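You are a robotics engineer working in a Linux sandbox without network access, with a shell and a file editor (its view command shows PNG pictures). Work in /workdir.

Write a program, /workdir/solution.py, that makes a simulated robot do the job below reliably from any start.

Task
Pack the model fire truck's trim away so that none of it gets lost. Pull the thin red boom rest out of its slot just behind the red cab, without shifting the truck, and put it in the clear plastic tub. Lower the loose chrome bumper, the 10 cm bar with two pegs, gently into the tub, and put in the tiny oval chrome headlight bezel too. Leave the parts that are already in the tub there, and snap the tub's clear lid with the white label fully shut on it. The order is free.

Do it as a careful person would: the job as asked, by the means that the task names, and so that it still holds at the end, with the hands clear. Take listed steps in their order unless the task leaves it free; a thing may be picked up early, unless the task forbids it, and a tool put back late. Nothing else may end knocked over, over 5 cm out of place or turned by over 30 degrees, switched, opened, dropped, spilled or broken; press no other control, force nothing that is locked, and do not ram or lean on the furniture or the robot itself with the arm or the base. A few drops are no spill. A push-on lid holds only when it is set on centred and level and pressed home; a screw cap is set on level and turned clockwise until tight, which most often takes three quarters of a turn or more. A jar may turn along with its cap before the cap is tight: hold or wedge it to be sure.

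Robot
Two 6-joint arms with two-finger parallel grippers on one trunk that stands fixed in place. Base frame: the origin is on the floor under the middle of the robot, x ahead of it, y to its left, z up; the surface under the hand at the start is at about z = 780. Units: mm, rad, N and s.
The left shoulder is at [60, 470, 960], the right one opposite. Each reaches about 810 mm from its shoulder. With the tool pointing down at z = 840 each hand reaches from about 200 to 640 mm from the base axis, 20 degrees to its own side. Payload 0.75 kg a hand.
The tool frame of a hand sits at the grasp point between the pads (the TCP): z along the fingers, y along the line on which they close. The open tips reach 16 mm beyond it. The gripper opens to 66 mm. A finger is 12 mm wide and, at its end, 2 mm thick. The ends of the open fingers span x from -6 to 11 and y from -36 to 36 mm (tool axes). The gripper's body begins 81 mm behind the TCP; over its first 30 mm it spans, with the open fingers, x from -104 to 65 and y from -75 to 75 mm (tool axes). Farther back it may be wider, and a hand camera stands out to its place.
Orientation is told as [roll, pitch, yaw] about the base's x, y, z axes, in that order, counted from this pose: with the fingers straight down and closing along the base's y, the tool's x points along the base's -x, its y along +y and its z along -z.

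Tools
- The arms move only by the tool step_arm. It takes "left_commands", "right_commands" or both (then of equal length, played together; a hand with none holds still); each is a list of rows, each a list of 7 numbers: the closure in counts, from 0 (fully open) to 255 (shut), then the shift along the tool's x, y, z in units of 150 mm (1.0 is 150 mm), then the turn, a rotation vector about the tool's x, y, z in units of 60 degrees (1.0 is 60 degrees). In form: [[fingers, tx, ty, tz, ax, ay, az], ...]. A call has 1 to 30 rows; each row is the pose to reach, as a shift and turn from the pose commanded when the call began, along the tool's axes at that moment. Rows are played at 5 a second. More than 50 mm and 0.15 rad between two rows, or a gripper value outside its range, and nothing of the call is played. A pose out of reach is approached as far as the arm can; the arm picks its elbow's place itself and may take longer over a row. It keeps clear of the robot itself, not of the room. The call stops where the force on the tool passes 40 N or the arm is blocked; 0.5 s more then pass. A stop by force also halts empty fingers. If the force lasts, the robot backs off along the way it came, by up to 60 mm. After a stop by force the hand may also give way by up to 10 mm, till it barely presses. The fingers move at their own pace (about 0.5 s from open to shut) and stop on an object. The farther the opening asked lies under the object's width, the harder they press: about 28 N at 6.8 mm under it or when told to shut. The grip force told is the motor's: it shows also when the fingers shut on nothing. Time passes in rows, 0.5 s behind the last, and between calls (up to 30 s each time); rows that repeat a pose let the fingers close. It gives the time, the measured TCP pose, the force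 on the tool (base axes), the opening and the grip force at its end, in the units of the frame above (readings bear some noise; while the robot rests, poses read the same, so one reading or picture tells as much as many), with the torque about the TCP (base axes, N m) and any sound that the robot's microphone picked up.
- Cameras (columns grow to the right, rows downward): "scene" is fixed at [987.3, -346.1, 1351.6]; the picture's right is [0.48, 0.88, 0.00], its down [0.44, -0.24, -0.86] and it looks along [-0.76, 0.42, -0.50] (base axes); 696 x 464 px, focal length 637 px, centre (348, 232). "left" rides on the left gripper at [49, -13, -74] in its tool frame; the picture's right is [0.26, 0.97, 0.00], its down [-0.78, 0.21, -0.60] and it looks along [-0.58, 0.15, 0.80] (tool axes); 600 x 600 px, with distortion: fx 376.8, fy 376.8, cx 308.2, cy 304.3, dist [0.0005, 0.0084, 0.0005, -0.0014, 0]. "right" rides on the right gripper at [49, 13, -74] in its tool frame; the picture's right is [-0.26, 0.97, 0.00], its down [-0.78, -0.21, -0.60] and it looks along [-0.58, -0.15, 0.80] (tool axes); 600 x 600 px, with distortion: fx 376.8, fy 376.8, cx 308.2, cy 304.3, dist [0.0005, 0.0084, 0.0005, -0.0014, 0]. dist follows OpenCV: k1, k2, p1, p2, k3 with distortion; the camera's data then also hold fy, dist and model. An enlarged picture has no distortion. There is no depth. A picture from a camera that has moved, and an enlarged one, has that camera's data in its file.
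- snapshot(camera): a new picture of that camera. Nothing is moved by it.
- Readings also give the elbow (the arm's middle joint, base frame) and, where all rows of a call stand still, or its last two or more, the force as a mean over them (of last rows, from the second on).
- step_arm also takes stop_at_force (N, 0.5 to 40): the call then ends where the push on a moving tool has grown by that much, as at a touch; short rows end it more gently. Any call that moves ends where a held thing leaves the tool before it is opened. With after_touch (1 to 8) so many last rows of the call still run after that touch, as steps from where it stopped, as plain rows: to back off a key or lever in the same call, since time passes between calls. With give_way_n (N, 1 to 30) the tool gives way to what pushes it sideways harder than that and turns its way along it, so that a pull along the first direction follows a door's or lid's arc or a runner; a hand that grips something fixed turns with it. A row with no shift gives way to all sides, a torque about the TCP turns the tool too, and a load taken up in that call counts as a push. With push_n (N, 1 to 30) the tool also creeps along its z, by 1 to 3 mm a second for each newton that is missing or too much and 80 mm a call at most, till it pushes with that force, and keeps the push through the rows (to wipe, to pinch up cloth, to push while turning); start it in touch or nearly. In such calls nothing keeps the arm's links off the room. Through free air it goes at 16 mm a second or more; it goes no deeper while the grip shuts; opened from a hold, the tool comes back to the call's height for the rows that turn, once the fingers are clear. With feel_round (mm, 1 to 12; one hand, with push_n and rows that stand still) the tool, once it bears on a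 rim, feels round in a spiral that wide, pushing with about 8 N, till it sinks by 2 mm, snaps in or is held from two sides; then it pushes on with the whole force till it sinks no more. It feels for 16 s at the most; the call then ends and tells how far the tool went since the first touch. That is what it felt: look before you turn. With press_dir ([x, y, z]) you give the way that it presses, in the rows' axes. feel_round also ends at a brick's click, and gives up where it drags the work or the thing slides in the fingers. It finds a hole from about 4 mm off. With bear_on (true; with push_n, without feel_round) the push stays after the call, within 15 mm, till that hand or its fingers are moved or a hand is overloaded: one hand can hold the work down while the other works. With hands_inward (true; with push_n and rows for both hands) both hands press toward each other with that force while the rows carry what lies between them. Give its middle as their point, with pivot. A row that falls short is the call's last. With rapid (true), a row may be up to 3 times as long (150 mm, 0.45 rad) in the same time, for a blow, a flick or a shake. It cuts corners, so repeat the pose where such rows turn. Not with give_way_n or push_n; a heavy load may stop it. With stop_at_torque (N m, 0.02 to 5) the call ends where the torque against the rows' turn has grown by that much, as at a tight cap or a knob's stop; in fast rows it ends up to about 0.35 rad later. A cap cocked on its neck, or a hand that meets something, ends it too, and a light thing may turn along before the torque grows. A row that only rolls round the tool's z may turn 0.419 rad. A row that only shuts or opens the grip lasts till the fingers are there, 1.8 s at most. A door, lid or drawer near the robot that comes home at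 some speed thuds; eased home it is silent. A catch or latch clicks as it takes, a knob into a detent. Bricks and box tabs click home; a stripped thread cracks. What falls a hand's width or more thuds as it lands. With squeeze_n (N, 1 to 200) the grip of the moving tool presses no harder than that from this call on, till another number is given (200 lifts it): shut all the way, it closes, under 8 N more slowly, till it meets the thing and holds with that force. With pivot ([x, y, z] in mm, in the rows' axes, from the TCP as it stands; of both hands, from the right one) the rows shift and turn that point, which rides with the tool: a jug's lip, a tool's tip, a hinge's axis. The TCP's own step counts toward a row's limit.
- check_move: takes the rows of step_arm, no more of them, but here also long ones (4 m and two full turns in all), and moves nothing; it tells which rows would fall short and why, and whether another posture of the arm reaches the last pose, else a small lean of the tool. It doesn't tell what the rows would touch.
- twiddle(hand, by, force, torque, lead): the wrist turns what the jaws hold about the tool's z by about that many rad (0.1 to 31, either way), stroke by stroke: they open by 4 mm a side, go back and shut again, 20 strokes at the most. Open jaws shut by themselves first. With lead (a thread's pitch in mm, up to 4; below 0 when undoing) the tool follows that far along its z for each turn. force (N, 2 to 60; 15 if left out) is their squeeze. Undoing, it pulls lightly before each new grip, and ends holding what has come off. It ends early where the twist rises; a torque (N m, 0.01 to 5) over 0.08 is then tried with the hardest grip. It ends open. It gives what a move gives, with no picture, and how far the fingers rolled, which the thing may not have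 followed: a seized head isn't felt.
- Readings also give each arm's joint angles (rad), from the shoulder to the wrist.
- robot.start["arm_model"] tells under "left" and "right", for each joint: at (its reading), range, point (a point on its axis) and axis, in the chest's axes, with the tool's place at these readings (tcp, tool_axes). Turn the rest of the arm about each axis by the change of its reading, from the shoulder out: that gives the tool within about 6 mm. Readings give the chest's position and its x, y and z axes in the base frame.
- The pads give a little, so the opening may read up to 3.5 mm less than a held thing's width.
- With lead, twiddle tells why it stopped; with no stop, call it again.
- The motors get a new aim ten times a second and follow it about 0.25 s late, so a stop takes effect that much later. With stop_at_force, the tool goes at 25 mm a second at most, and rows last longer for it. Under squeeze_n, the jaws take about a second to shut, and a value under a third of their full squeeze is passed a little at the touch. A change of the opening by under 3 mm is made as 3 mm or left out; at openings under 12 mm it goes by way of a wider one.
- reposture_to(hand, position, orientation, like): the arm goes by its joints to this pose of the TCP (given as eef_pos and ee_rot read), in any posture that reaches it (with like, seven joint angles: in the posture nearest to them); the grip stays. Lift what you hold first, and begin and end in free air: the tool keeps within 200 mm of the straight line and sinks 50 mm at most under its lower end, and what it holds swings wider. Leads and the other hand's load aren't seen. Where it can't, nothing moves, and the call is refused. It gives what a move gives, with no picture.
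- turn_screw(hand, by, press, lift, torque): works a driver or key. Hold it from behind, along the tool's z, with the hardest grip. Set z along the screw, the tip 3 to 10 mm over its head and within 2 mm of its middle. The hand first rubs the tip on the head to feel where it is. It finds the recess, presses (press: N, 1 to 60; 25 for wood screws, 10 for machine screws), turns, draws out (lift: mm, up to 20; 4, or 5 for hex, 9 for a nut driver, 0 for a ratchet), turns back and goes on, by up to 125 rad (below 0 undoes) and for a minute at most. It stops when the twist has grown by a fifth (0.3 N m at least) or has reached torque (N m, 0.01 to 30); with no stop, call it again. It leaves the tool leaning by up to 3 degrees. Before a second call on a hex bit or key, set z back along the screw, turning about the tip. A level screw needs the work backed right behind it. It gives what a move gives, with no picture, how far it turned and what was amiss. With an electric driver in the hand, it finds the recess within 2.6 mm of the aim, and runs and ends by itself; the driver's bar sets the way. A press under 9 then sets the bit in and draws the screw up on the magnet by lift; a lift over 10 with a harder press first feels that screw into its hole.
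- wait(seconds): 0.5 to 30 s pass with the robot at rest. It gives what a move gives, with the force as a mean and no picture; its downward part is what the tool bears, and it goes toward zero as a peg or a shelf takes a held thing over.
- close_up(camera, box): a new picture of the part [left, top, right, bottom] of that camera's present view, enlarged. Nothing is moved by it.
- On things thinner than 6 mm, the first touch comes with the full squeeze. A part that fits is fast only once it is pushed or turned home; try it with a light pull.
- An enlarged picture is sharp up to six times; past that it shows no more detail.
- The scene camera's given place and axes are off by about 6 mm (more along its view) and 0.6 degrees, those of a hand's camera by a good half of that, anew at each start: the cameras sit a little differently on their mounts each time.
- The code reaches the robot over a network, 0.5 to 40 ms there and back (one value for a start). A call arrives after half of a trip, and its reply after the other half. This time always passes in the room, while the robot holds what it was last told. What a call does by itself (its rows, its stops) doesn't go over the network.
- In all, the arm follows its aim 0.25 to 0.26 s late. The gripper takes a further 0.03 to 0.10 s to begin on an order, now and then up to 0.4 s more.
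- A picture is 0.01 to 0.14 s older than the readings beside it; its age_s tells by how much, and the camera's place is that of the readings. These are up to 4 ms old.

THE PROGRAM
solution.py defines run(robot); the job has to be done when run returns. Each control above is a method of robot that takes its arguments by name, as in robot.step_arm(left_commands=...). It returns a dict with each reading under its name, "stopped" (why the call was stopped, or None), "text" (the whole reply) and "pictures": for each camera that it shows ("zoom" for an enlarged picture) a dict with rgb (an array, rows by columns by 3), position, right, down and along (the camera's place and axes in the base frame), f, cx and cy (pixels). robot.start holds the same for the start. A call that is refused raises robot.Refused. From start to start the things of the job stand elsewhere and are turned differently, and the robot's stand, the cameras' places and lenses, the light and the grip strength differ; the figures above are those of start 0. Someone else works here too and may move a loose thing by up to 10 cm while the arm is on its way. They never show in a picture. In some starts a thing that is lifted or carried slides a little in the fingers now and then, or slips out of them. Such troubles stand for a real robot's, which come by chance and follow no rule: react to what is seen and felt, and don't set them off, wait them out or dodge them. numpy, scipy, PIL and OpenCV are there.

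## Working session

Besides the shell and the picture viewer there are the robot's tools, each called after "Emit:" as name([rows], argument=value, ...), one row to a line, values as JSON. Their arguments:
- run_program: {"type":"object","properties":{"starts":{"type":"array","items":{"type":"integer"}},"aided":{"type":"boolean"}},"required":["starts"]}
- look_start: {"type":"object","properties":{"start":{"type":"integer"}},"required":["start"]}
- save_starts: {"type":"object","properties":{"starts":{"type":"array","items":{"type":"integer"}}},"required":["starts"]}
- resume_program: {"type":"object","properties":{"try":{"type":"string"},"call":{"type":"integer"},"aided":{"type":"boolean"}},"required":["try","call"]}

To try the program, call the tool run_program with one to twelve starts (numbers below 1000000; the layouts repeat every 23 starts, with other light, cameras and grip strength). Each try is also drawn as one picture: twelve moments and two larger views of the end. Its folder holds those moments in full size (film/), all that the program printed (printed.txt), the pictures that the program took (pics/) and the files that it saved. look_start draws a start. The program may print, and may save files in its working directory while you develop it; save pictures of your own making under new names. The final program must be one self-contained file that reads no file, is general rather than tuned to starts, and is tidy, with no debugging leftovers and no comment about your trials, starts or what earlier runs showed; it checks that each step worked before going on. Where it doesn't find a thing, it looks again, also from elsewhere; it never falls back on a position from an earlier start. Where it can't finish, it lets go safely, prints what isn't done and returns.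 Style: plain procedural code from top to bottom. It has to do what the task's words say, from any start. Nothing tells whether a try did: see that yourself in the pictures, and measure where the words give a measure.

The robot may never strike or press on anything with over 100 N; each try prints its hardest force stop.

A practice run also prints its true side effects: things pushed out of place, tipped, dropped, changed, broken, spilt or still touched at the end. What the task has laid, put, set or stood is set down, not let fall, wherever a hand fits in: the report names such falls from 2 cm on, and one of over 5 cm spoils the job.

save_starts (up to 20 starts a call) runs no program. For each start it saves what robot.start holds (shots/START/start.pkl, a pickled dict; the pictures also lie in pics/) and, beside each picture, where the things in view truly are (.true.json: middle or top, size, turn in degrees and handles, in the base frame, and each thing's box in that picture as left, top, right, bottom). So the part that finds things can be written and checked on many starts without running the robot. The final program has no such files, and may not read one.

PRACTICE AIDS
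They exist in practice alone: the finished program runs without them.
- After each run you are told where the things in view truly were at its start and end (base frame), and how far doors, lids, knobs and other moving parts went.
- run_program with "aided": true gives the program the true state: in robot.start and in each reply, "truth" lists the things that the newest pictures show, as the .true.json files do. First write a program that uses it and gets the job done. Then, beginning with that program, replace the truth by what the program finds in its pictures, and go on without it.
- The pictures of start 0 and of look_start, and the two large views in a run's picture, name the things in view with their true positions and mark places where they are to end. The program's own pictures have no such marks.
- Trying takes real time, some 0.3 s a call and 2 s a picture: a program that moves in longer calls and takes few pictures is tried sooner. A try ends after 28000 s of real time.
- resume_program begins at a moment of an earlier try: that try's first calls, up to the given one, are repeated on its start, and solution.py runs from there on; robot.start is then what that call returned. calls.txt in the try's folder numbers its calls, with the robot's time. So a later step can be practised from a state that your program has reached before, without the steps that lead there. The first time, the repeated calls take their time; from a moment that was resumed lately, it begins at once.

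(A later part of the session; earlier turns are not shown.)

```bash
cd /workdir; cat src/30_rim.py src/40_move.py src/50_calib.py
```

```text
# ---------------------------------------------------------------- the clear tub and its lid
# Both show as pale lines on the wood: rounded rectangles of (half length, half width,
# corner radius, height). Their frames lie in their undersides, with x along the length.

TUB_RIM, TUB_FLOOR = (91.0, 63.1, 49.2, 49.2), (81.9, 54.0, 40.2, 1.0)
LID_PANEL, LID_CREST = (85.1, 57.2, 43.4, 1.0), (88.1, 60.2, 46.5, 7.0)
LABEL = np.array([(-48.9, -43.3), (-45.3, -45.0), (-41.8, -45.1), (-15.1, -40.7), (17.3, -38.3), (25.3, -38.2),
                  (51.5, -40.0), (56.1, -39.7), (59.8, -38.0), (62.0, -35.7), (63.3, -32.7), (63.7, -30.3),
                  (61.7, 11.0), (61.0, 15.4), (59.5, 17.7), (57.9, 19.2), (55.7, 20.2), (53.0, 20.5),
                  (-34.0, 16.5), (-37.2, 16.0), (-40.5, 13.7), (-42.3, 9.7), (-47.7, -18.2), (-52.2, -33.0),
                  (-52.5, -37.0), (-51.5, -40.4)])
HALF_TURN = flat_pose(0, 0, np.pi, 0)


def along_polygon(corners, height, count=160):
    """Evenly spread points on a closed polygon, and their tangents."""
    ring = np.vstack([corners, corners[:1]])
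    run = np.r_[0, np.cumsum(np.linalg.norm(np.diff(ring, axis=0), axis=1))]
    at = np.arange(count) * run[-1] / count
    before, points, after = (np.c_[np.interp((at + k) % run[-1], run, ring[:, 0]),
                                   np.interp((at + k) % run[-1], run, ring[:, 1]), np.full(count, height)]
                             for k in (-1, 0, 1))
    return points, unit(after - before)


def outline(shape, count=160):
    """Evenly spread points on a rounded rectangle, anticlockwise, and their tangents."""
    length, width, radius, height = shape
    turn = (np.arange(4)[:, None] + np.linspace(0, 1, 40)).ravel() * np.pi / 2
    corners = np.repeat([(1, 1), (-1, 1), (-1, -1), (1, -1)], 40, 0) * (length - radius, width - radius)
    return along_polygon(corners + radius * np.c_[np.cos(turn), np.sin(turn)], height, count)


def depth_inside(shape, points):
    """How far points (in the shape's frame) lie inside a rounded rectangle; below 0 outside."""
    beyond = np.abs(points[..., :2]) - (shape[0] - shape[2], shape[1] - shape[2])
    return shape[2] - np.linalg.norm(np.maximum(beyond, 0), axis=-1) - np.minimum(beyond.max(-1), 0)


def paleness(image):
    return np.log(image[..., 2] + 20)


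def ring_candidates(view, shape, centre, half, count=3):
    """Flat poses at which a ring of this shape best follows the picture's pale lines."""
    grid = plan_grid(flat_pose(*centre[:2], 0, centre[2] + shape[3]), half, 1.0)
    pale = paleness(plan_picture(view, grid))
    xx, yy, xy = (ndimage.gaussian_filter(pale, 1.3, order=o, truncate=3.5) for o in ((0, 2), (2, 0), (1, 1)))
    lines = np.nan_to_num((xx - yy) + 2j * xy) * (np.nan_to_num(xx + yy) < 0)
    lines /= np.hypot(np.abs(lines), 0.02)
    lines = (cv2.GaussianBlur(lines.real, (0, 0), 2.2) + 1j * cv2.GaussianBlur(lines.imag, (0, 0), 2.2))[::2, ::2]
    size = [fft.next_fast_len(n + 52) for n in lines.shape]
    spectrum = fft.fft2(lines.astype(np.complex64), size)
    points, tangents = outline(shape, 240)
    best, best_yaw = np.full(lines.shape, -np.inf), np.zeros(lines.shape)
    for yaw in np.arange(0, 180, 7.5) * DEG:
        heading = np.exp(2j * (np.arctan2(tangents[:, 1], tangents[:, 0]) + yaw))
        for scale in (0.95, 1.0, 1.05):
            cells = np.round(points @ rot_z(yaw).T * scale / 2).astype(int)
            stencil = np.zeros(size, np.complex64)
            np.add.at(stencil, (cells[:, 1], cells[:, 0]), heading)
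            score = fft.ifft2(spectrum * np.conj(fft.fft2(stencil))).real[:lines.shape[0], :lines.shape[1]]
            best_yaw[score > best] = yaw
            best = np.maximum(best, score)
    found = []
    for _ in range(count):
        row, column = np.unravel_index(best.argmax(), best.shape)
        found.append(flat_pose(*grid[2 * row, 2 * column, :2], best_yaw[row, column], centre[2]))
        best[max(row - 5, 0):row + 6, max(column - 5, 0):column + 6] = -np.inf
    return found


def pale_line(shape):
    return (*outline(shape), 2, 0.012)


def fit_lines(view, guess, stages, slack):
    """Fits a pose to the picture's lines, from wide searches to narrow ones.

    A stage is (lines, reach in mm), and a line is (points, tangents, order, least strength).
    slack is how far the pose may be from the guess (tilt, turn, sideways, height). Gives the
    pose, the share of each last line that the picture bears out, and the share in view."""
    pale = paleness(clear_of_fingers(view))
    spread = np.array([slack[0], slack[0], slack[1], slack[2], slack[2], slack[3]])
    frame = guess
    for lines, reach in stages:
        per_mm = view.focal[0] / np.linalg.norm(frame[:3, 3] - view.camera[:3, 3])
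        width, reach = max(0.9, 0.5 * per_mm), max(1.5, reach * per_mm)
        points, targets, normals, counts = [], [], [], []
        for ring, tangents, order, least in lines:
            pixels, across = across_line(view, frame, ring, tangents)
            found, strength, seen = find_across(pale, pixels, across, reach, order, width)
            good = strength > least
            points.append(ring[good]), targets.append(found[good]), normals.append(across[good])
            counts.append((good.sum(), seen.sum()))
        points, targets, normals = np.vstack(points), np.vstack(targets), np.vstack(normals)
        if len(points) < 25:
            return SimpleNamespace(pose=guess, support=np.zeros(len(stages[-1][0])), in_view=0.0, information=None)

        def misfit(trial):
            return ((project(view, apply(trial, points)) - targets) * normals).sum(1)

        frame, information = settle_pose(frame, misfit, lambda trial: difference(trial, guess) / spread,
                                         max(0.3, reach / 5))
    close = np.split(np.abs(misfit(frame)) < 0.5 * width + 0.1, np.cumsum([c[0] for c in counts])[:-1])
    return SimpleNamespace(pose=frame, information=information, in_view=np.mean([c[1] for c in counts]) / 160,
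                           support=np.array([c.sum() / max(n[1], 40) for c, n in zip(close, counts)]))


LOOSE = (3 * DEG, 10 * DEG, 15.0, 12.0)
LYING = (0.4 * DEG, 10 * DEG, 15.0, 1.0)
FIXED = (0.2 * DEG, 0.2 * DEG, 0.3, 0.3)


def fit_tub(view, guess, slack=LOOSE, reach=8.0):
    rim = [pale_line(TUB_RIM)]
    both = rim + [pale_line(TUB_FLOOR)]
    stages = [(rim, reach), (rim, reach / 2), (rim, 2.0), (both, 3.0), (both, 1.5), (both, 1.0)]
    return fit_lines(view, guess, stages, slack)


def fit_lid(view, guess, slack=LOOSE, reach=10.0):
    label = [(*along_polygon(LABEL, 1.0), 1, 0.04)]
    both = label + [pale_line(LID_PANEL)]
    stages = [(label, reach), (label, reach / 2), (label, 2.5), (label, 1.5), (both, 2.0), (both, 1.3), (both, 1.0)]
    return fit_lines(view, guess, stages, slack)


# ---------------------------------------------------------------- moving

# Friction makes each joint trail its aim by this much, against the way it last went.
FRICTION = np.array([2.0, 19.0, 7.0, 1.2, 3.5, 3.5]) * 1e-3
STIFFNESS = np.array([43.0, 265.0, 227.0, 10.4, 37.0, 10.4]) * 1e3     # N mm per rad
RUN_UP = 34.0
SMALL_TURN = np.array([0.7, 1.5, 2.5, 2.0, 2.0, 3.0]) * 1e-3


def new_arm(robot, hand):
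    arm = SimpleNamespace(robot=robot, hand=hand, mount=nominal_mount(hand), mount_known=False,
                          errors=np.zeros(9), way=np.zeros(6), grip=0.0, load=None)
    take_readings(arm, robot.start)
    arm.aim = forward_kinematics(hand, arm.q)
    return arm


def take_readings(arm, reply):
    turn = Rotation.from_euler("xyz", reply[arm.hand + "_ee_rot"]).as_matrix()
    arm.q = inverse_kinematics(arm.hand, pose(turn @ TOOL_DOWN, reply[arm.hand + "_eef_pos"]))
    arm.opening = float(reply[arm.hand + "_grip_width"])
    arm.force = np.array(reply[arm.hand + "_wrist_force"], float)
    arm.reply = reply


def tool_now(arm):
    return true_tool(arm, arm.q)


def aim_for(arm, q, way):
    """The aim that holds the joints at q when each has come this way (-1 to 1)."""
    sag = np.array([0.0, 3 - 17 * np.sin(q[1] + ELBOW_OFFSET), 0.0, 0.0, 0.0, 0.0]) * 1e-3
    return forward_kinematics(arm.hand, q + sag + way * FRICTION)


def play(arm, aims, **options):
    """Sends the arm's aim through these poses in one call. Gives the reason for a stop, if any."""
    rows = []
    for aim in aims:
        step = inverse(arm.aim) @ aim
        rows.append([arm.grip, *(step[:3, 3] / 150).tolist(), *(vector_of(step[:3, :3]) / (60 * DEG)).tolist()])
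    reply = arm.robot.step_arm(**{arm.hand + "_commands": rows}, **options)
    take_readings(arm, reply)
    arm.aim = aims[-1]
    if reply["stopped"]:
        arm.way = np.zeros(6)
        arm.aim = aim_for(arm, arm.q, arm.way)
    return reply["stopped"]


def joint_path(arm, q, goal, step):
    """Joint readings from q along a straight line of the TCP; the wrist rolls the way its range allows."""
    start, last = true_tool(arm, q), joints_for(arm, goal)
    shift = goal[:3, 3] - start[:3, 3]
    count = int(np.ceil(max(np.linalg.norm(shift) / step, np.abs(last - q).max() / (step / 250), 1)))
    path = []
    for share in np.arange(1, count + 1) / count:
        pointing = unit((1 - share) * start[:3, 2] + share * goal[:3, 2])
        across = unit(np.cross((1, 0, 0) if abs(pointing[0]) < 0.8 else (0, 1, 0), pointing))
        between = joints_for(arm, pose(np.c_[np.cross(across, pointing), across, pointing], start[:3, 3] + share * shift))
        path.append(np.r_[between[:5], q[5] + share * (last[5] - q[5])])
    return path


def move(arm, *goals, step=35.0, rest=1, free=True, **options):
    """Moves the TCP straight through true poses at `step` mm a row, leading each joint by its friction.

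    After a move that ends in free air, the readings tell anew where the arm's aim lies."""
    path = [arm.q]
    for goal in goals:
        path += joint_path(arm, path[-1], goal, step)
    aims, run = [arm.aim], np.zeros(6)
    for turn, q in zip(np.diff(path, axis=0), path[1:]):
        arm.way = np.clip(arm.way + turn / SMALL_TURN, -1, 1)
        run = np.where(run * turn > 0, run, 0) + turn
        last = aims[-1]
        change = difference(aim_for(arm, q, arm.way), last)
        pieces = int(max(np.linalg.norm(change[:3]) / 0.14, np.linalg.norm(change[3:]) / min(47, step + 5))) + 1
        aims += [nudged(last, change * k / pieces) for k in range(1, pieces + 1)]
    aims = aims[1:] + aims[-1:] * rest
    for first in range(0, len(aims), 21):
        stopped = play(arm, aims[first:first + 21], **options)
        if stopped:
            return stopped
    if free:
        within = (inverse_kinematics(arm.hand, arm.aim) - inverse_kinematics(arm.hand, aim_for(arm, arm.q, 0))) / FRICTION
        arm.way = np.where(np.abs(run) > 4 * SMALL_TURN, arm.way, np.clip(within, -1, 1))
        arm.aim = aim_for(arm, arm.q, arm.way)
    return None


def outward_and_down(arm, goal):
    """A way in on which waist, shoulder and elbow all keep turning, so that none of them sticks."""
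    return rot_z(bearing(arm, goal[:3, 3])) @ unit(np.array([0.62, 0.16, -0.77]))


def fingers_off(arm, goal):
    return apply(goal, PADS) - apply(tool_now(arm), PADS)


def nudge(arm, shift, step=5.0, rest=2, **options):
    """Shifts the aim as it stands, which keeps the lag of a move that goes on the same way."""
    count = int(np.linalg.norm(shift) / step) + 1
    return play(arm, [shifted(arm.aim, shift * min(k / count, 1)) for k in range(1, count + rest + 1)], **options)


def arrive(arm, goal, way=None, within=1.2, tries=3):
    """Brings the fingertips to a pose in ever shorter steps. Tells whether they came near enough."""
    way = outward_and_down(arm, goal) if way is None else way
    for _ in range(tries):
        if (move(arm, shifted(goal, -RUN_UP * way), step=25) or move(arm, shifted(goal, -20 * way), step=5, rest=2)
                or any(nudge(arm, share * fingers_off(arm, goal)) for share in (0.45, 0.55, 1.0))):
            return False
        if np.linalg.norm(fingers_off(arm, goal)) < within:
            break
    return bool(np.linalg.norm(fingers_off(arm, goal)) < within + 1.5)


def bear_down(arm, q, force, rows=4):
    """Leans the fingertips straight down on what they touch at q, by loading each joint for that force alone."""
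    heights = [apply(forward_kinematics(arm.hand, q + 1e-4 * turn), PADS)[2] for turn in np.vstack([np.zeros(6), np.eye(6)])]
    turns = -force * (np.array(heights[1:]) - heights[0]) / 1e-4 / STIFFNESS
    arm.way = np.clip(turns / (4 * SMALL_TURN), -1, 1)
    start = arm.aim
    change = difference(aim_for(arm, q + turns, arm.way), start)
    return play(arm, [nudged(start, change * min(k / rows, 1)) for k in range(1, rows + 3)])


def set_fingers(arm, opening, rows=4, **options):
    arm.grip = float(np.clip(255 * (1 - opening / FULL_OPENING), 0, 255))
    play(arm, [arm.aim] * rows, **options)


def travel(arm, goal, height=CRUISING, **options):
    """Goes to a pose by way of this height, unless it is close by. Gives the reason for a stop, if any."""
    now = tool_now(arm)
    far = np.linalg.norm(goal[:2, 3] - now[:2, 3]) > 25 or np.linalg.norm(difference(goal, now)[:3]) > 25 * DEG
    over = [shifted(end, (height - end[2, 3]) * UP) for end in (now, goal) if far and end[2, 3] < height - 5]
    return move(arm, *over, goal, rest=2, **options)


def park(arm):
    """Takes the hand out of the other's way; with something in it, no higher than it has to."""
    height = CRUISING - 30 if arm.load else 1020
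    travel(arm, pose(TOOL_DOWN, (330, SHOULDER[arm.hand][1], height)), min(height, CRUISING))


def snapshot(arm):
    view = view_of(arm, arm.robot.snapshot(camera=arm.hand)["pictures"][arm.hand])
    if not arm.mount_known and arm.opening > FULL_OPENING - 2:
        arm.mount_known = calibrate_mount(view)
    return view


def close_up(view, point, half):
    """An enlarged picture, by the same camera at the same place, of what lies within `half` mm of a point."""
    middle = project(view, point)
    size = np.clip(half * view.focal[0] / apply(inverse(view.camera), point)[2], 50, 280)
    middle = np.clip(middle, size, np.array(view.rgb.shape[1::-1]) - size)
    box = [int(round(edge)) for edge in (*(middle - size), *(middle + size))]
    return view_of(view.arm, view.arm.robot.close_up(camera=view.arm.hand, box=box)["pictures"]["zoom"])


def tool_at(tip, yaw, lean=0.0, toward=0.0):
    """The tool pose with the fingertips at `tip`, closing across `yaw`, and pointing `lean` off straight down."""
    rotation = rot_z(toward) @ rot_y(-lean) @ rot_z(yaw - toward) @ TOOL_DOWN
    return pose(rotation, tip - rotation @ PADS)


def tool_looking_at(arm, target, distance, yaw, slant, pixel=(0.0, -0.3)):
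    """The tool pose whose camera sees the target from that far, slanted from straight down.

    The target shows at `pixel` (in focal lengths from the centre), clear of the fingers."""
    sight = arm.mount[:3, :3] @ unit(np.array([*pixel, 1.0]))
    rotation = rot_z(yaw) @ rot_y(np.arctan2(-sight[0], sight[2]) - slant) @ TOOL_DOWN
    return pose(rotation, target - rotation @ (arm.mount[:3, 3] + distance * sight))


def bearing(arm, point):
    return np.arctan2(*(point[:2] - SHOULDER[arm.hand][:2])[::-1])


def viewpoint(arm, target, distance, yaw=0.0, slant=15 * DEG, lowest=CRUISING - TIP):
    """A pose within reach, with the whole hand above `lowest`, that shows the target about as wished; or None."""
    wishes = [(abs(turn) / 40 + abs(lean) / 15 + farther / 40, turn * DEG, lean * DEG, farther)
              for turn in range(-180, 180, 20) for lean in (-10, 0, 10, 20, 30) for farther in (0, 25, 50, 90)]
    for _, turn, lean, farther in sorted(wishes):
        tool = tool_looking_at(arm, target, distance + farther, yaw + turn, slant + lean)
        if (tool[0, 3] > 250 and tool[2, 2] < -0.75 and reachable(arm, tool, 580)
                and apply(tool, hand_points(FULL_OPENING))[:, 2].min() > lowest):
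            return tool
    return None


# ---------------------------------------------------------------- finding the tub and the lid

FIT = {"tub": fit_tub, "lid": fit_lid}


def seek_ring(view, name, centre, half=(150, 150), slack=LOOSE):
    """The fit of the tub or the lid round this place and at about its height, or None."""
    guesses = ring_candidates(view, TUB_RIM if name == "tub" else LID_CREST, centre, half)
    if name == "lid":
        guesses += [guess @ HALF_TURN for guess in guesses]
    best = max((FIT[name](view, guess, slack) for guess in guesses), key=lambda fit: fit.support.min())
    if best.support.min() > 0.3:
        best = max(best, FIT[name](view, best.pose, slack, 4.0), key=lambda fit: fit.support.min())
    return best if best.support.min() > 0.5 and best.in_view > 0.4 else None


def levelled(frame, z=TABLE):
    return flat_pose(frame[0, 3], frame[1, 3], yaw_of(frame), z)


# ---------------------------------------------------------------- calibration
# The joints read a few degrees off. The tub and the lid lie level on the table and look the
# same from everywhere, which gives those errors away.

# For each arm: six joint offsets, the shoulder's shift and the camera's turn about the fingertips.
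ERROR_SPREAD = np.r_[np.array([1.0, 1.0, 1.0, 3.0, 2.0, 3.0]) * DEG, 2.0, 2.0, 2.0, [0.35 * DEG] * 3]


def sighting_of(view, name, fit):
    model = np.diag([0.25 * DEG, 0.25 * DEG, 0.15 * DEG, 0.6, 0.6, 0.5]) ** 2
    spread = model + np.linalg.inv(fit.information + 1e-3 * np.eye(6))
    return SimpleNamespace(view=view, hand=view.arm.hand, name=name, seen=view.arm.mount @ inverse(view.camera) @ fit.pose,
                           weight=np.linalg.cholesky(np.linalg.inv(spread)).T, support=fit.support.min())


def camera_turn(errors):
    turn = rot_of(errors[9:])
    return pose(turn, PADS - turn @ PADS)


def solve_errors(sightings, spells):
    """Fits both arms' errors and one resting place for each spell; spells[i] names that of sighting i."""
    names = sorted(set(spells))

    def errors_in(values):
        return {"left": values[:12] * ERROR_SPREAD, "right": values[12:24] * ERROR_SPREAD}

    def placed(errors):
        turns = {hand: camera_turn(errors[hand]) for hand in errors}
        return [true_tool(SimpleNamespace(hand=s.hand, errors=errors[s.hand][:9]), s.view.q) @ turns[s.hand] @ s.seen
                for s in sightings]

    def misfit(values):
        places = dict(zip(names, values[24:].reshape(-1, 3)))
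        rows = []
        for s, spell, frame in zip(sightings, spells, placed(errors_in(values))):
            x, y, yaw = places[spell]
            rows.append(s.weight @ (-frame[1, 2], frame[0, 2], wrap(yaw_of(frame) - yaw, np.pi), *(frame[:3, 3] - (x, y, TABLE))))
        return np.r_[np.ravel(rows), values[:24]]

    firsts = [placed(errors_in(np.zeros(24)))[spells.index(name)] for name in names]
    values = np.r_[np.zeros(24), np.ravel([(f[0, 3], f[1, 3], yaw_of(f)) for f in firsts])]
    for loss, scale in (("soft_l1", 4.0), ("cauchy", 2.5)):
        result = least_squares(misfit, values, loss=loss, f_scale=scale, x_scale="jac", max_nfev=15, ftol=1e-3)
        values = result.x
    return SimpleNamespace(errors=errors_in(values), cost=result.cost,
                           places=[flat_pose(*values[24:].reshape(-1, 3)[names.index(spell)]) for spell in spells],
                           agrees=np.linalg.norm(result.fun[:-24].reshape(-1, 6), axis=1) < 5.0)


def fit_errors(sightings):
    """The best account of the sightings, allowing that a thing was moved between two of them."""
    best = solve_errors(sightings, [(s.name, 0) for s in sightings])
    for name in ("tub", "lid"):
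        own = [i for i, s in enumerate(sightings) if s.name == name]
        if np.sum(~best.agrees[own]) > 1:
            for cut in own[1:]:
                other = solve_errors(sightings, [(s.name, int(s.name == name and i >= cut)) for i, s in enumerate(sightings)])
                other.cost += 8.0
                best = min(best, other, key=lambda account: account.cost)
    return best


def settle_errors(world):
    """Gives the arms the errors that their sightings tell, fitting each picture anew with them."""
    for last in (False, True):
        account = fit_errors(world.sightings)
        for hand, arm in world.arms.items():
            arm.errors, arm.mount = account.errors[hand][:9], camera_turn(account.errors[hand]) @ arm.mount
        for i, (s, place) in enumerate(zip(world.sightings, account.places)):
            s.seen = camera_turn(account.errors[s.hand]) @ s.seen
            again = None if last else FIT[s.name](renewed(s.view), place, reach=4.0)
            if again and again.support.min() > s.support:
                world.sightings[i] = sighting_of(s.view, s.name, again)
            world.places[s.name] = levelled(true_tool(s.view.arm, s.view.q) @ world.sightings[i].seen)
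    hands = [s.hand for s, agrees in zip(world.sightings, account.agrees) if agrees]
    return account.agrees.mean() > 0.7 and all(hands.count(hand) >= 4 for hand in world.arms)


def note_rings(world, view, centre, half):
    """Notes the tub and the lid where this picture shows them."""
    for name in FIT:
        fit = seek_ring(view, name, centre, half)
        if fit:
            world.places[name] = levelled(fit.pose)
            if view.arm.mount_known and fit.in_view > 0.6:
                world.sightings.append(sighting_of(view, name, fit))


def make_way(world, arm):
    other = world.arms[OTHER[arm.hand]]
    if abs(tool_now(other)[1, 3] - SHOULDER[other.hand][1]) > 60:
        park(other)


def look_from(world, arm, tool):
    """Clears the other hand away, goes to this pose and takes a picture past the open fingers."""
    make_way(world, arm)
    travel(arm, tool)
    if arm.opening < FULL_OPENING - 2:
        set_fingers(arm, FULL_OPENING)
    return snapshot(arm)


def survey(world, yaw=0.0, x=370.0):
    """Pictures of the whole table top in front of the robot."""
    views = []
    for hand, side in (("left", 1), ("right", -1)):
        for y in (360, 200, 40):
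            target = np.array([x, side * y, TABLE])
            tool = viewpoint(world.arms[hand], target, 340, yaw, 10 * DEG)
            if tool is not None and not world.arms[hand].load:
                views.append(look_from(world, world.arms[hand], tool))
                note_rings(world, views[-1], target, (190, 260))
    world.views = views


def calibrate(world):
    """Looks at the tub and the lid from all round with both hands. Tells whether the arms' errors are known."""
    for first_turn in (0, 30, -30):
        for arm in world.arms.values():
            for turn, slant, distance in ((-110, 10, 240), (-50, 42, 270), (0, 5, 240), (50, 42, 270), (110, 10, 240)):
                nearest = min(world.places, key=lambda name: abs(world.places[name][1, 3] - SHOULDER[arm.hand][1]))
                target = world.places[nearest if slant > 20 or turn == 0 else "tub"][:3, 3]
                tool = viewpoint(arm, target + 15 * UP, distance, bearing(arm, target) + (first_turn + turn) * DEG, slant * DEG)
                if tool is not None:
                    note_rings(world, look_from(world, arm, tool), target, (210, 260))
        if world.sightings and settle_errors(world):
            return True
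    return False
```

```bash
cd /workdir; cat src/60_parts.py src/70_seek.py src/75_plan.py
```

```text
# ---------------------------------------------------------------- the parts' looks
# A part is known by its shape from above, at the height of its upper face. Its frame lies on the
# table under the place where it is gripped, with x along its length.

def box(left, right, near, far):
    return np.array([(left, near), (right, near), (right, far), (left, far)], float)


def mirrored(half):
    """The polygon of which this is the half with x above 0."""
    return np.vstack([half, np.array(half)[::-1] * (-1, 1)]).astype(float)


def strangeness(plan, step, level=0.35):
    """From 0 to 1, how much each point of a plan picture differs from the surface round it; NaN where unseen."""
    logs = np.log(plan + 20)
    unseen = np.isnan(logs[..., 0])
    apart = np.zeros(unseen.shape, np.float32)
    if unseen.all():
        return apart + np.nan
    every = max(1, round(1.5 / step))
    for feature, weight in ((logs[..., 1], 0.8), (logs[..., 2] - logs[..., 0], 1.3), (logs[..., 0] - logs[..., 1], 1.0)):
        feature = np.where(unseen, 0, feature - np.nanmedian(feature))
        coarse = cv2.medianBlur(np.clip(128 + 70 * feature[::every, ::every], 0, 255).astype(np.uint8), 31)
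        ground = cv2.resize((coarse.astype(np.float32) - 128) / 70, feature.shape[::-1])
        apart += (weight * (feature - ground)) ** 2
    return np.where(unseen, np.nan, apart ** 2 / (apart ** 2 + level ** 4))


def redness(plan, step=None):
    return np.clip((np.log((plan[..., 0] + 20) / (plan[..., 1] + 20)) - 0.5) / 0.3, 0, 1)


def chromeness(plan, step):
    blueness = np.clip((np.log((plan[..., 2] + 20) / (plan[..., 0] + 20)) - 0.2) / 0.2, 0, 1)
    return strangeness(plan, step) * (1 - redness(plan)) * (1 - blueness)


def look(shapes, face, cue, turn, step, sure):
    """Polygons at a height that show by a cue and look the same again after `turn` degrees.

    They are sought in cells of `step` mm, and a score over `sure` in an enlarged picture proves them."""
    return SimpleNamespace(shapes=shapes, face=face, cue=cue, turn=turn * DEG, step=step, sure=sure,
                           radius=np.linalg.norm(np.vstack(shapes), axis=1).max())


HORN_TOP = 88.0
LOOKS = {
    "bumper": look([mirrored([(0, -7.3), (20, -6.6), (30, -5.5), (40, -2.8), (45, 1.5), (48, 5.5), (45, 7.3)]),
                    box(10.3, 13.3, 7, 29), box(-13.3, -10.3, 7, 29)], 7.5, chromeness, 360, 1.5, 0.42),
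    "bezel": look([outline((7.5, 3.75, 3.74, 0), 24)[0][:, :2]], 3.5, chromeness, 180, 1.0, 0.62),
    "boom rest": look([mirrored([(18, -8.8), (18, 6), (21, 9), (21, 18.2), (18, 18.2), (17, 8.8)])], 3.0, redness, 360, 1.5, 0.6),
    "boom rest in its slot": look([box(-26.5, 21, -1.5, 1.5)], HORN_TOP, redness, 360, 1.0, 0.65),
    "cab": look([box(-45, 45, -40, 40)], 95.0, redness, 180, 4.0, 0.5)}


def drawn(polygon, yaw, step, radius):
    """A square mask, 2 * radius + 1 cells wide, of this polygon turned by yaw."""
    fine = np.zeros((4 * (2 * radius + 1),) * 2, np.uint8)
    corners = 4 * (polygon @ rot_z(yaw)[:2, :2].T / step + radius) + 1.5
    cv2.fillPoly(fine, [np.round(corners * 16).astype(np.int32)], 255, shift=4)
    return cv2.resize(fine, None, fx=0.25, fy=0.25, interpolation=cv2.INTER_AREA).astype(np.float32) / 255


def matches(view, name, centre, half, yaws=None, step=None, count=1):
    """The places round `centre` where the picture looks most like this thing, as (score, pose), best first."""
    thing = LOOKS[name]
    step = step or thing.step
    yaws = np.arange(0, thing.turn, min(5.0 * step / thing.radius, 30 * DEG)) if yaws is None else yaws
    grid = plan_grid(flat_pose(*centre[:2], 0, centre[2] + thing.face), half, step)
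    shown = np.nan_to_num(thing.cue(plan_picture(view, grid), step), nan=0.3).astype(np.float32)
    best, best_yaw = np.full(shown.shape, -1.0), np.zeros(shown.shape)
    for yaw in yaws:
        pieces = [drawn(shape, yaw, step, int((thing.radius + 6) / step)) for shape in thing.shapes]
        inside = sum(piece / np.sqrt(piece.sum()) for piece in pieces)
        outside = 1 - np.max(pieces, 0)
        around = outside * (ndimage.distance_transform_edt(outside > 0.5) * step < 5)
        stencil = (inside / inside.sum() - around / around.sum()).astype(np.float32)
        score = cv2.filter2D(shown, -1, stencil, borderType=cv2.BORDER_REPLICATE)
        best_yaw[score > best] = yaw
        best = np.maximum(best, score)
    found = []
    for _ in range(count):
        row, column = np.unravel_index(best.argmax(), best.shape)
        found.append((float(best[row, column]), flat_pose(*grid[row, column, :2], best_yaw[row, column], centre[2])))
        best[np.linalg.norm(grid - grid[row, column], axis=-1) < thing.radius + 8] = -1
    return found


def match_closely(view, name, guess):
    """The score and the pose of a thing near this guess, to a fraction of a millimetre."""
    thing = LOOKS[name]
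    half = (thing.radius + 16,) * 2
    yaws = yaw_of(guess) + np.linspace(-1, 1, 17) * min(8.0 / thing.radius, 40 * DEG)
    return matches(view, name, guess[:3, 3], half, yaws, max(0.25, thing.radius / 120))[0]


FLOOR_HALF = (100, 72)
FLOOR_CELLS = plan_grid(np.eye(4), FLOOR_HALF, 1.0)


def contents_of(tub, views):
    """Which cells of the tub's floor are taken. Glints differ from picture to picture, and so drop out."""
    grid = apply(shifted(tub, 4 * UP), FLOOR_CELLS)
    on_floor = depth_inside(TUB_FLOOR, FLOOR_CELLS) > 1.5
    layers = []
    for view in views:
        strange = strangeness(np.where(on_floor[..., None], plan_picture(view, grid), np.nan), 1.0, 0.15)
        layers.append(np.isnan(strange) | ndimage.binary_dilation(strange > 0.5, iterations=2))
    return ndimage.binary_opening(np.all(layers, 0) & on_floor, iterations=2)


# ---------------------------------------------------------------- looking for things

SURVEYS = ((0.0, 370.0), (40 * DEG, 430.0), (-40 * DEG, 320.0))      # the hand's yaw and the x that it looks at


def arms_for(world, point):
    """Both arms, the one nearer to this point first."""
    return sorted(world.arms.values(), key=lambda arm: abs(point[1] - SHOULDER[arm.hand][1]))


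def look_down(world, arm, target, distance, turn=0.0, slant=8 * DEG):
    """A picture of the target by this arm's camera, or by the other's if it is out of reach; or None."""
    for each in (arm, world.arms[OTHER[arm.hand]]):
        tool = viewpoint(each, target, distance, bearing(each, target) + turn, slant)
        if tool is not None and not each.load:
            return look_from(world, each, tool)
    return None


def refit_ring(world, view, name):
    """Notes where the tub or the lid now is, if this picture shows it near its last place. Tells whether it does."""
    last = world.places[name]
    fit = FIT[name](view, last, LYING, 4.0)
    if fit.support.min() < 0.6 or fit.in_view < 0.4:
        fit = seek_ring(view, name, last[:3, 3], (170, 170))
        fit = fit and FIT[name](view, levelled(fit.pose), LYING, 4.0)
    if fit and fit.support.min() > 0.5:
        turned = name == "tub" and fit.pose[:3, 0] @ last[:3, 0] < 0
        world.places[name] = levelled(fit.pose @ HALF_TURN if turned else fit.pose, fit.pose[2, 3])
        return True
    return False


def find_ring(world, arm, name):
    """A picture that shows the tub or the lid from above, once its place is noted; or None."""
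    for sweep in (None, *SURVEYS):
        if sweep:
            survey(world, *sweep)
        for _ in range(3 if name in world.places else 0):
            last = world.places[name]
            view = look_down(world, arm, last[:3, 3], 270)
            if not view or not refit_ring(world, view, name):
                break
            if np.linalg.norm(world.places[name][:2, 3] - last[:2, 3]) < 25:
                return view
    return None


def inspect_tub(world):
    """Notes where the tub stands and which parts of its floor are taken. Tells whether it could."""
    for _ in range(3):
        arm = arms_for(world, world.places["tub"][:3, 3])[0]
        views = [find_ring(world, arm, "tub")]
        if not views[0]:
            return False
        tub = world.places["tub"]
        views += [look_down(world, arm, tub[:3, 3], 260, turn * DEG, 14 * DEG) for turn in (-80, 80)]
        if all(view and fit_tub(view, tub, FIXED, 2.0).support[0] > 0.5 for view in views):
            world.taken = contents_of(tub, views)
            return True
    return False


def lying_free(world, place):
    return all(depth_inside(TUB_RIM, apply(inverse(world.places[name]), place[:3, 3])) < -2 for name in world.places)


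def likely_places(world, views, name, half=(190, 260)):
    """Where these pictures seem to show a part outside the tub, best first."""
    found = sorted((match for view in views for match in matches(view, name, np.r_[400, view.camera[1, 3], TABLE], half, count=8)),
                   key=lambda match: -match[0])
    places = []
    for score, place in found:
        if (score > 0.6 * LOOKS[name].sure and lying_free(world, place)
                and all(np.linalg.norm(place[:2, 3] - other[:2, 3]) > 20 for other in places)):
            places.append(place)
    return places[:3]


def confirm(world, view, name, centre, half, yaws=None):
    """The exact pose of a thing that this picture shows round `centre`, or None."""
    for score, guess in matches(view, name, centre, half, yaws, count=3):
        thing = LOOKS[name]
        if score > 0.6 * thing.sure and lying_free(world, guess):
            score, place = match_closely(close_up(view, guess[:3, 3] + thing.face * UP, thing.radius + 20), name, guess)
            if score > thing.sure:
                return place
    return None


# ---------------------------------------------------------------- where the hand fits

TUB_HEIGHT, TUB_FLARE, LOAD_HEIGHT = 51.0, 0.1, 27.0
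TRUCK_BOX = np.array([(-56.0, -300.0, 0.0), (56.0, 300.0, 100.0)])     # about the boom rest's slot
HOVER = 66.0                    # height over the table at which a thing passes over the tub
LEANS = [(0.0, 0.0)] + [(lean * DEG, toward * DEG) for lean in (8, 16, 24, 32) for toward in range(0, 360, 45)]


def grip(width, opening, depth):
    """A part's width between the fingers, their opening before they shut and their tips' height then."""
    return SimpleNamespace(width=width, opening=opening, depth=depth)


GRIPS = {"bumper": grip(14.6, 36.0, 2.0), "bezel": grip(7.5, 19.0, 0.0), "boom rest": grip(17.7, 30.0, 0.0)}


def clearance(world, points):
    """How far these points stay from the tub and the truck."""
    local = apply(inverse(world.places["tub"]), points)
    beside = -depth_inside(TUB_RIM, local) + 7 * np.clip(1 - local[:, 2] / 40, 0, 1) - 1
    gap = np.maximum(beside, local[:, 2] - TUB_HEIGHT).min()
    local = apply(inverse(world.truck), points)
    return min(gap, np.maximum(TRUCK_BOX[0] - local, local - TRUCK_BOX[1]).max(1).min())


def hover_over(tool):
    """The pose above a grip from which the camera sees what is to be gripped."""
    return shifted(tool, 10 * tool[:3, 0] * (1, 1, 0) + (TABLE + HOVER - apply(tool, PADS)[2]) * UP)


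def grasps(world, name, place):
    """Ways to grip a part that lies on the table, as (cost, arm, tool pose, way in), best first."""
    grip, found = GRIPS[name], []
    hand, open_hand = hand_points(grip.opening), hand_points(FULL_OPENING)
    for rank, arm in enumerate(arms_for(world, world.places["tub"][:3, 3])):
        for yaw in (yaw_of(place), yaw_of(place) + np.pi):
            for lean, toward in LEANS:
                tool = tool_at(place[:3, 3], yaw, lean, yaw + toward)
                slope = abs(tool[2, 1])
                tool = shifted(tool, (grip.depth + 5 * abs(tool[2, 0]) + slope * grip.opening / 2) * UP)
                if slope > 0.3 or not (reachable(arm, tool) and reachable(arm, hover_over(tool))):
                    continue
                for straight, way in enumerate((outward_and_down(arm, tool), -UP)):
                    path = [apply(shifted(tool, -back * way), hand) for back in (0, 12, 24, RUN_UP)]
                    gap = clearance(world, np.vstack(path + [apply(hover_over(tool), open_hand)]))
                    cost = 20 * rank + lean / (8 * DEG) + 12 * slope + 2 * straight + 0.3 * abs(joints_for(arm, tool)[5])
                    if gap > 0:
                        found.append((cost + max(7 - gap, 0), arm, tool, way))
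    return sorted(found, key=lambda option: option[0])


def hull_of(name):
    """Points round a part, in its own frame."""
    thing = LOOKS[name]
    rim = np.vstack([along_polygon(shape, 0.0, int(cv2.arcLength(shape.astype(np.float32), True) / 6) + 4)[0]
                     for shape in thing.shapes])
    return np.vstack([rim, rim + thing.face * UP])


def room_round(cells, room, points):
    """For each of these cells of the floor's map, the least room that is left at the points round it."""
    spots = np.round(points[:, :2]).astype(int)
    columns = np.clip(cells[:, :1] + spots[:, 0], 0, room.shape[1] - 1)
    rows = np.clip(cells[:, 1:] + spots[:, 1], 0, room.shape[0] - 1)
    return (room[rows, columns] + points[:, 2]).min(1)


def load_of(name, tool, place, width):
    """A thing between the fingers: its pose in the tool frame, its width and the opening that frees it."""
    return SimpleNamespace(name=name, held=inverse(tool) @ place, width=width, release=max(width + 7, 13.0))


def resting_place(world, arm, load):
    """The best tool pose to let go of a part on the tub's floor, as (cost, tool pose in the tub's frame), or None."""
    tub, name, held = world.places["tub"], load.name, load.held
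    walls = depth_inside(TUB_FLOOR, FLOOR_CELLS)
    free = ndimage.distance_transform_edt(~world.taken) - ndimage.distance_transform_edt(world.taken)
    cells = np.argwhere(walls > 5)[:, ::-1]
    cells = cells[(cells % 3 == 0).all(1)]
    hull, hand = apply(held, hull_of(name)), hand_points(load.release)
    best = None
    for lean, toward in LEANS:
        tool = tool_at(np.zeros(3), 0.0, lean, toward)
        tool = shifted(tool, (1 - min(apply(tool, hull)[:, 2].min(), apply(tool, hand)[:, 2].min())) * UP)
        part, fingers = apply(tool, hull), apply(tool, hand)
        effort = lean / (16 * DEG) + (part[:, 2].mean() - LOOKS[name].face / 2 - 1) / 1.5
        if (best and effort > best[0]) or apply(tool, BODY)[:, 2].min() < TUB_HEIGHT + 8:
            continue
        face = (tool @ held)[:3, 2]
        sides = [-np.sign(face[2])] if abs(face[2]) > 0.17 else [1, -1]
        toppled = [part + side * np.minimum(part[:, 2:], LOAD_HEIGHT) * face for side in sides]
        by_walls = np.vstack([part, fingers[fingers[:, 2] < TUB_HEIGHT + 4]]) * (1, 1, TUB_FLARE)
        by_parts = np.vstack([part, fingers[fingers[:, 2] < LOAD_HEIGHT], *toppled]) * (1, 1, 0)
        for yaw in np.arange(0, 360, 15) * DEG:
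            room = np.minimum(room_round(cells, walls, by_walls @ rot_z(yaw).T), room_round(cells, free, by_parts @ rot_z(yaw).T))
            costs = effort + 1.5 * np.maximum(8 - room, 0) + 2 / np.maximum(room, 8)
            for k in np.argsort(costs)[:60:3]:
                if best and costs[k] > best[0]:
                    break
                spot = flat_pose(*(cells[k] - FLOOR_HALF), yaw, 0) @ tool
                if reachable(arm, tub @ spot) and reachable(arm, shifted(tub @ spot, HOVER * UP)):
                    best = (costs[k], spot)
    return best
```

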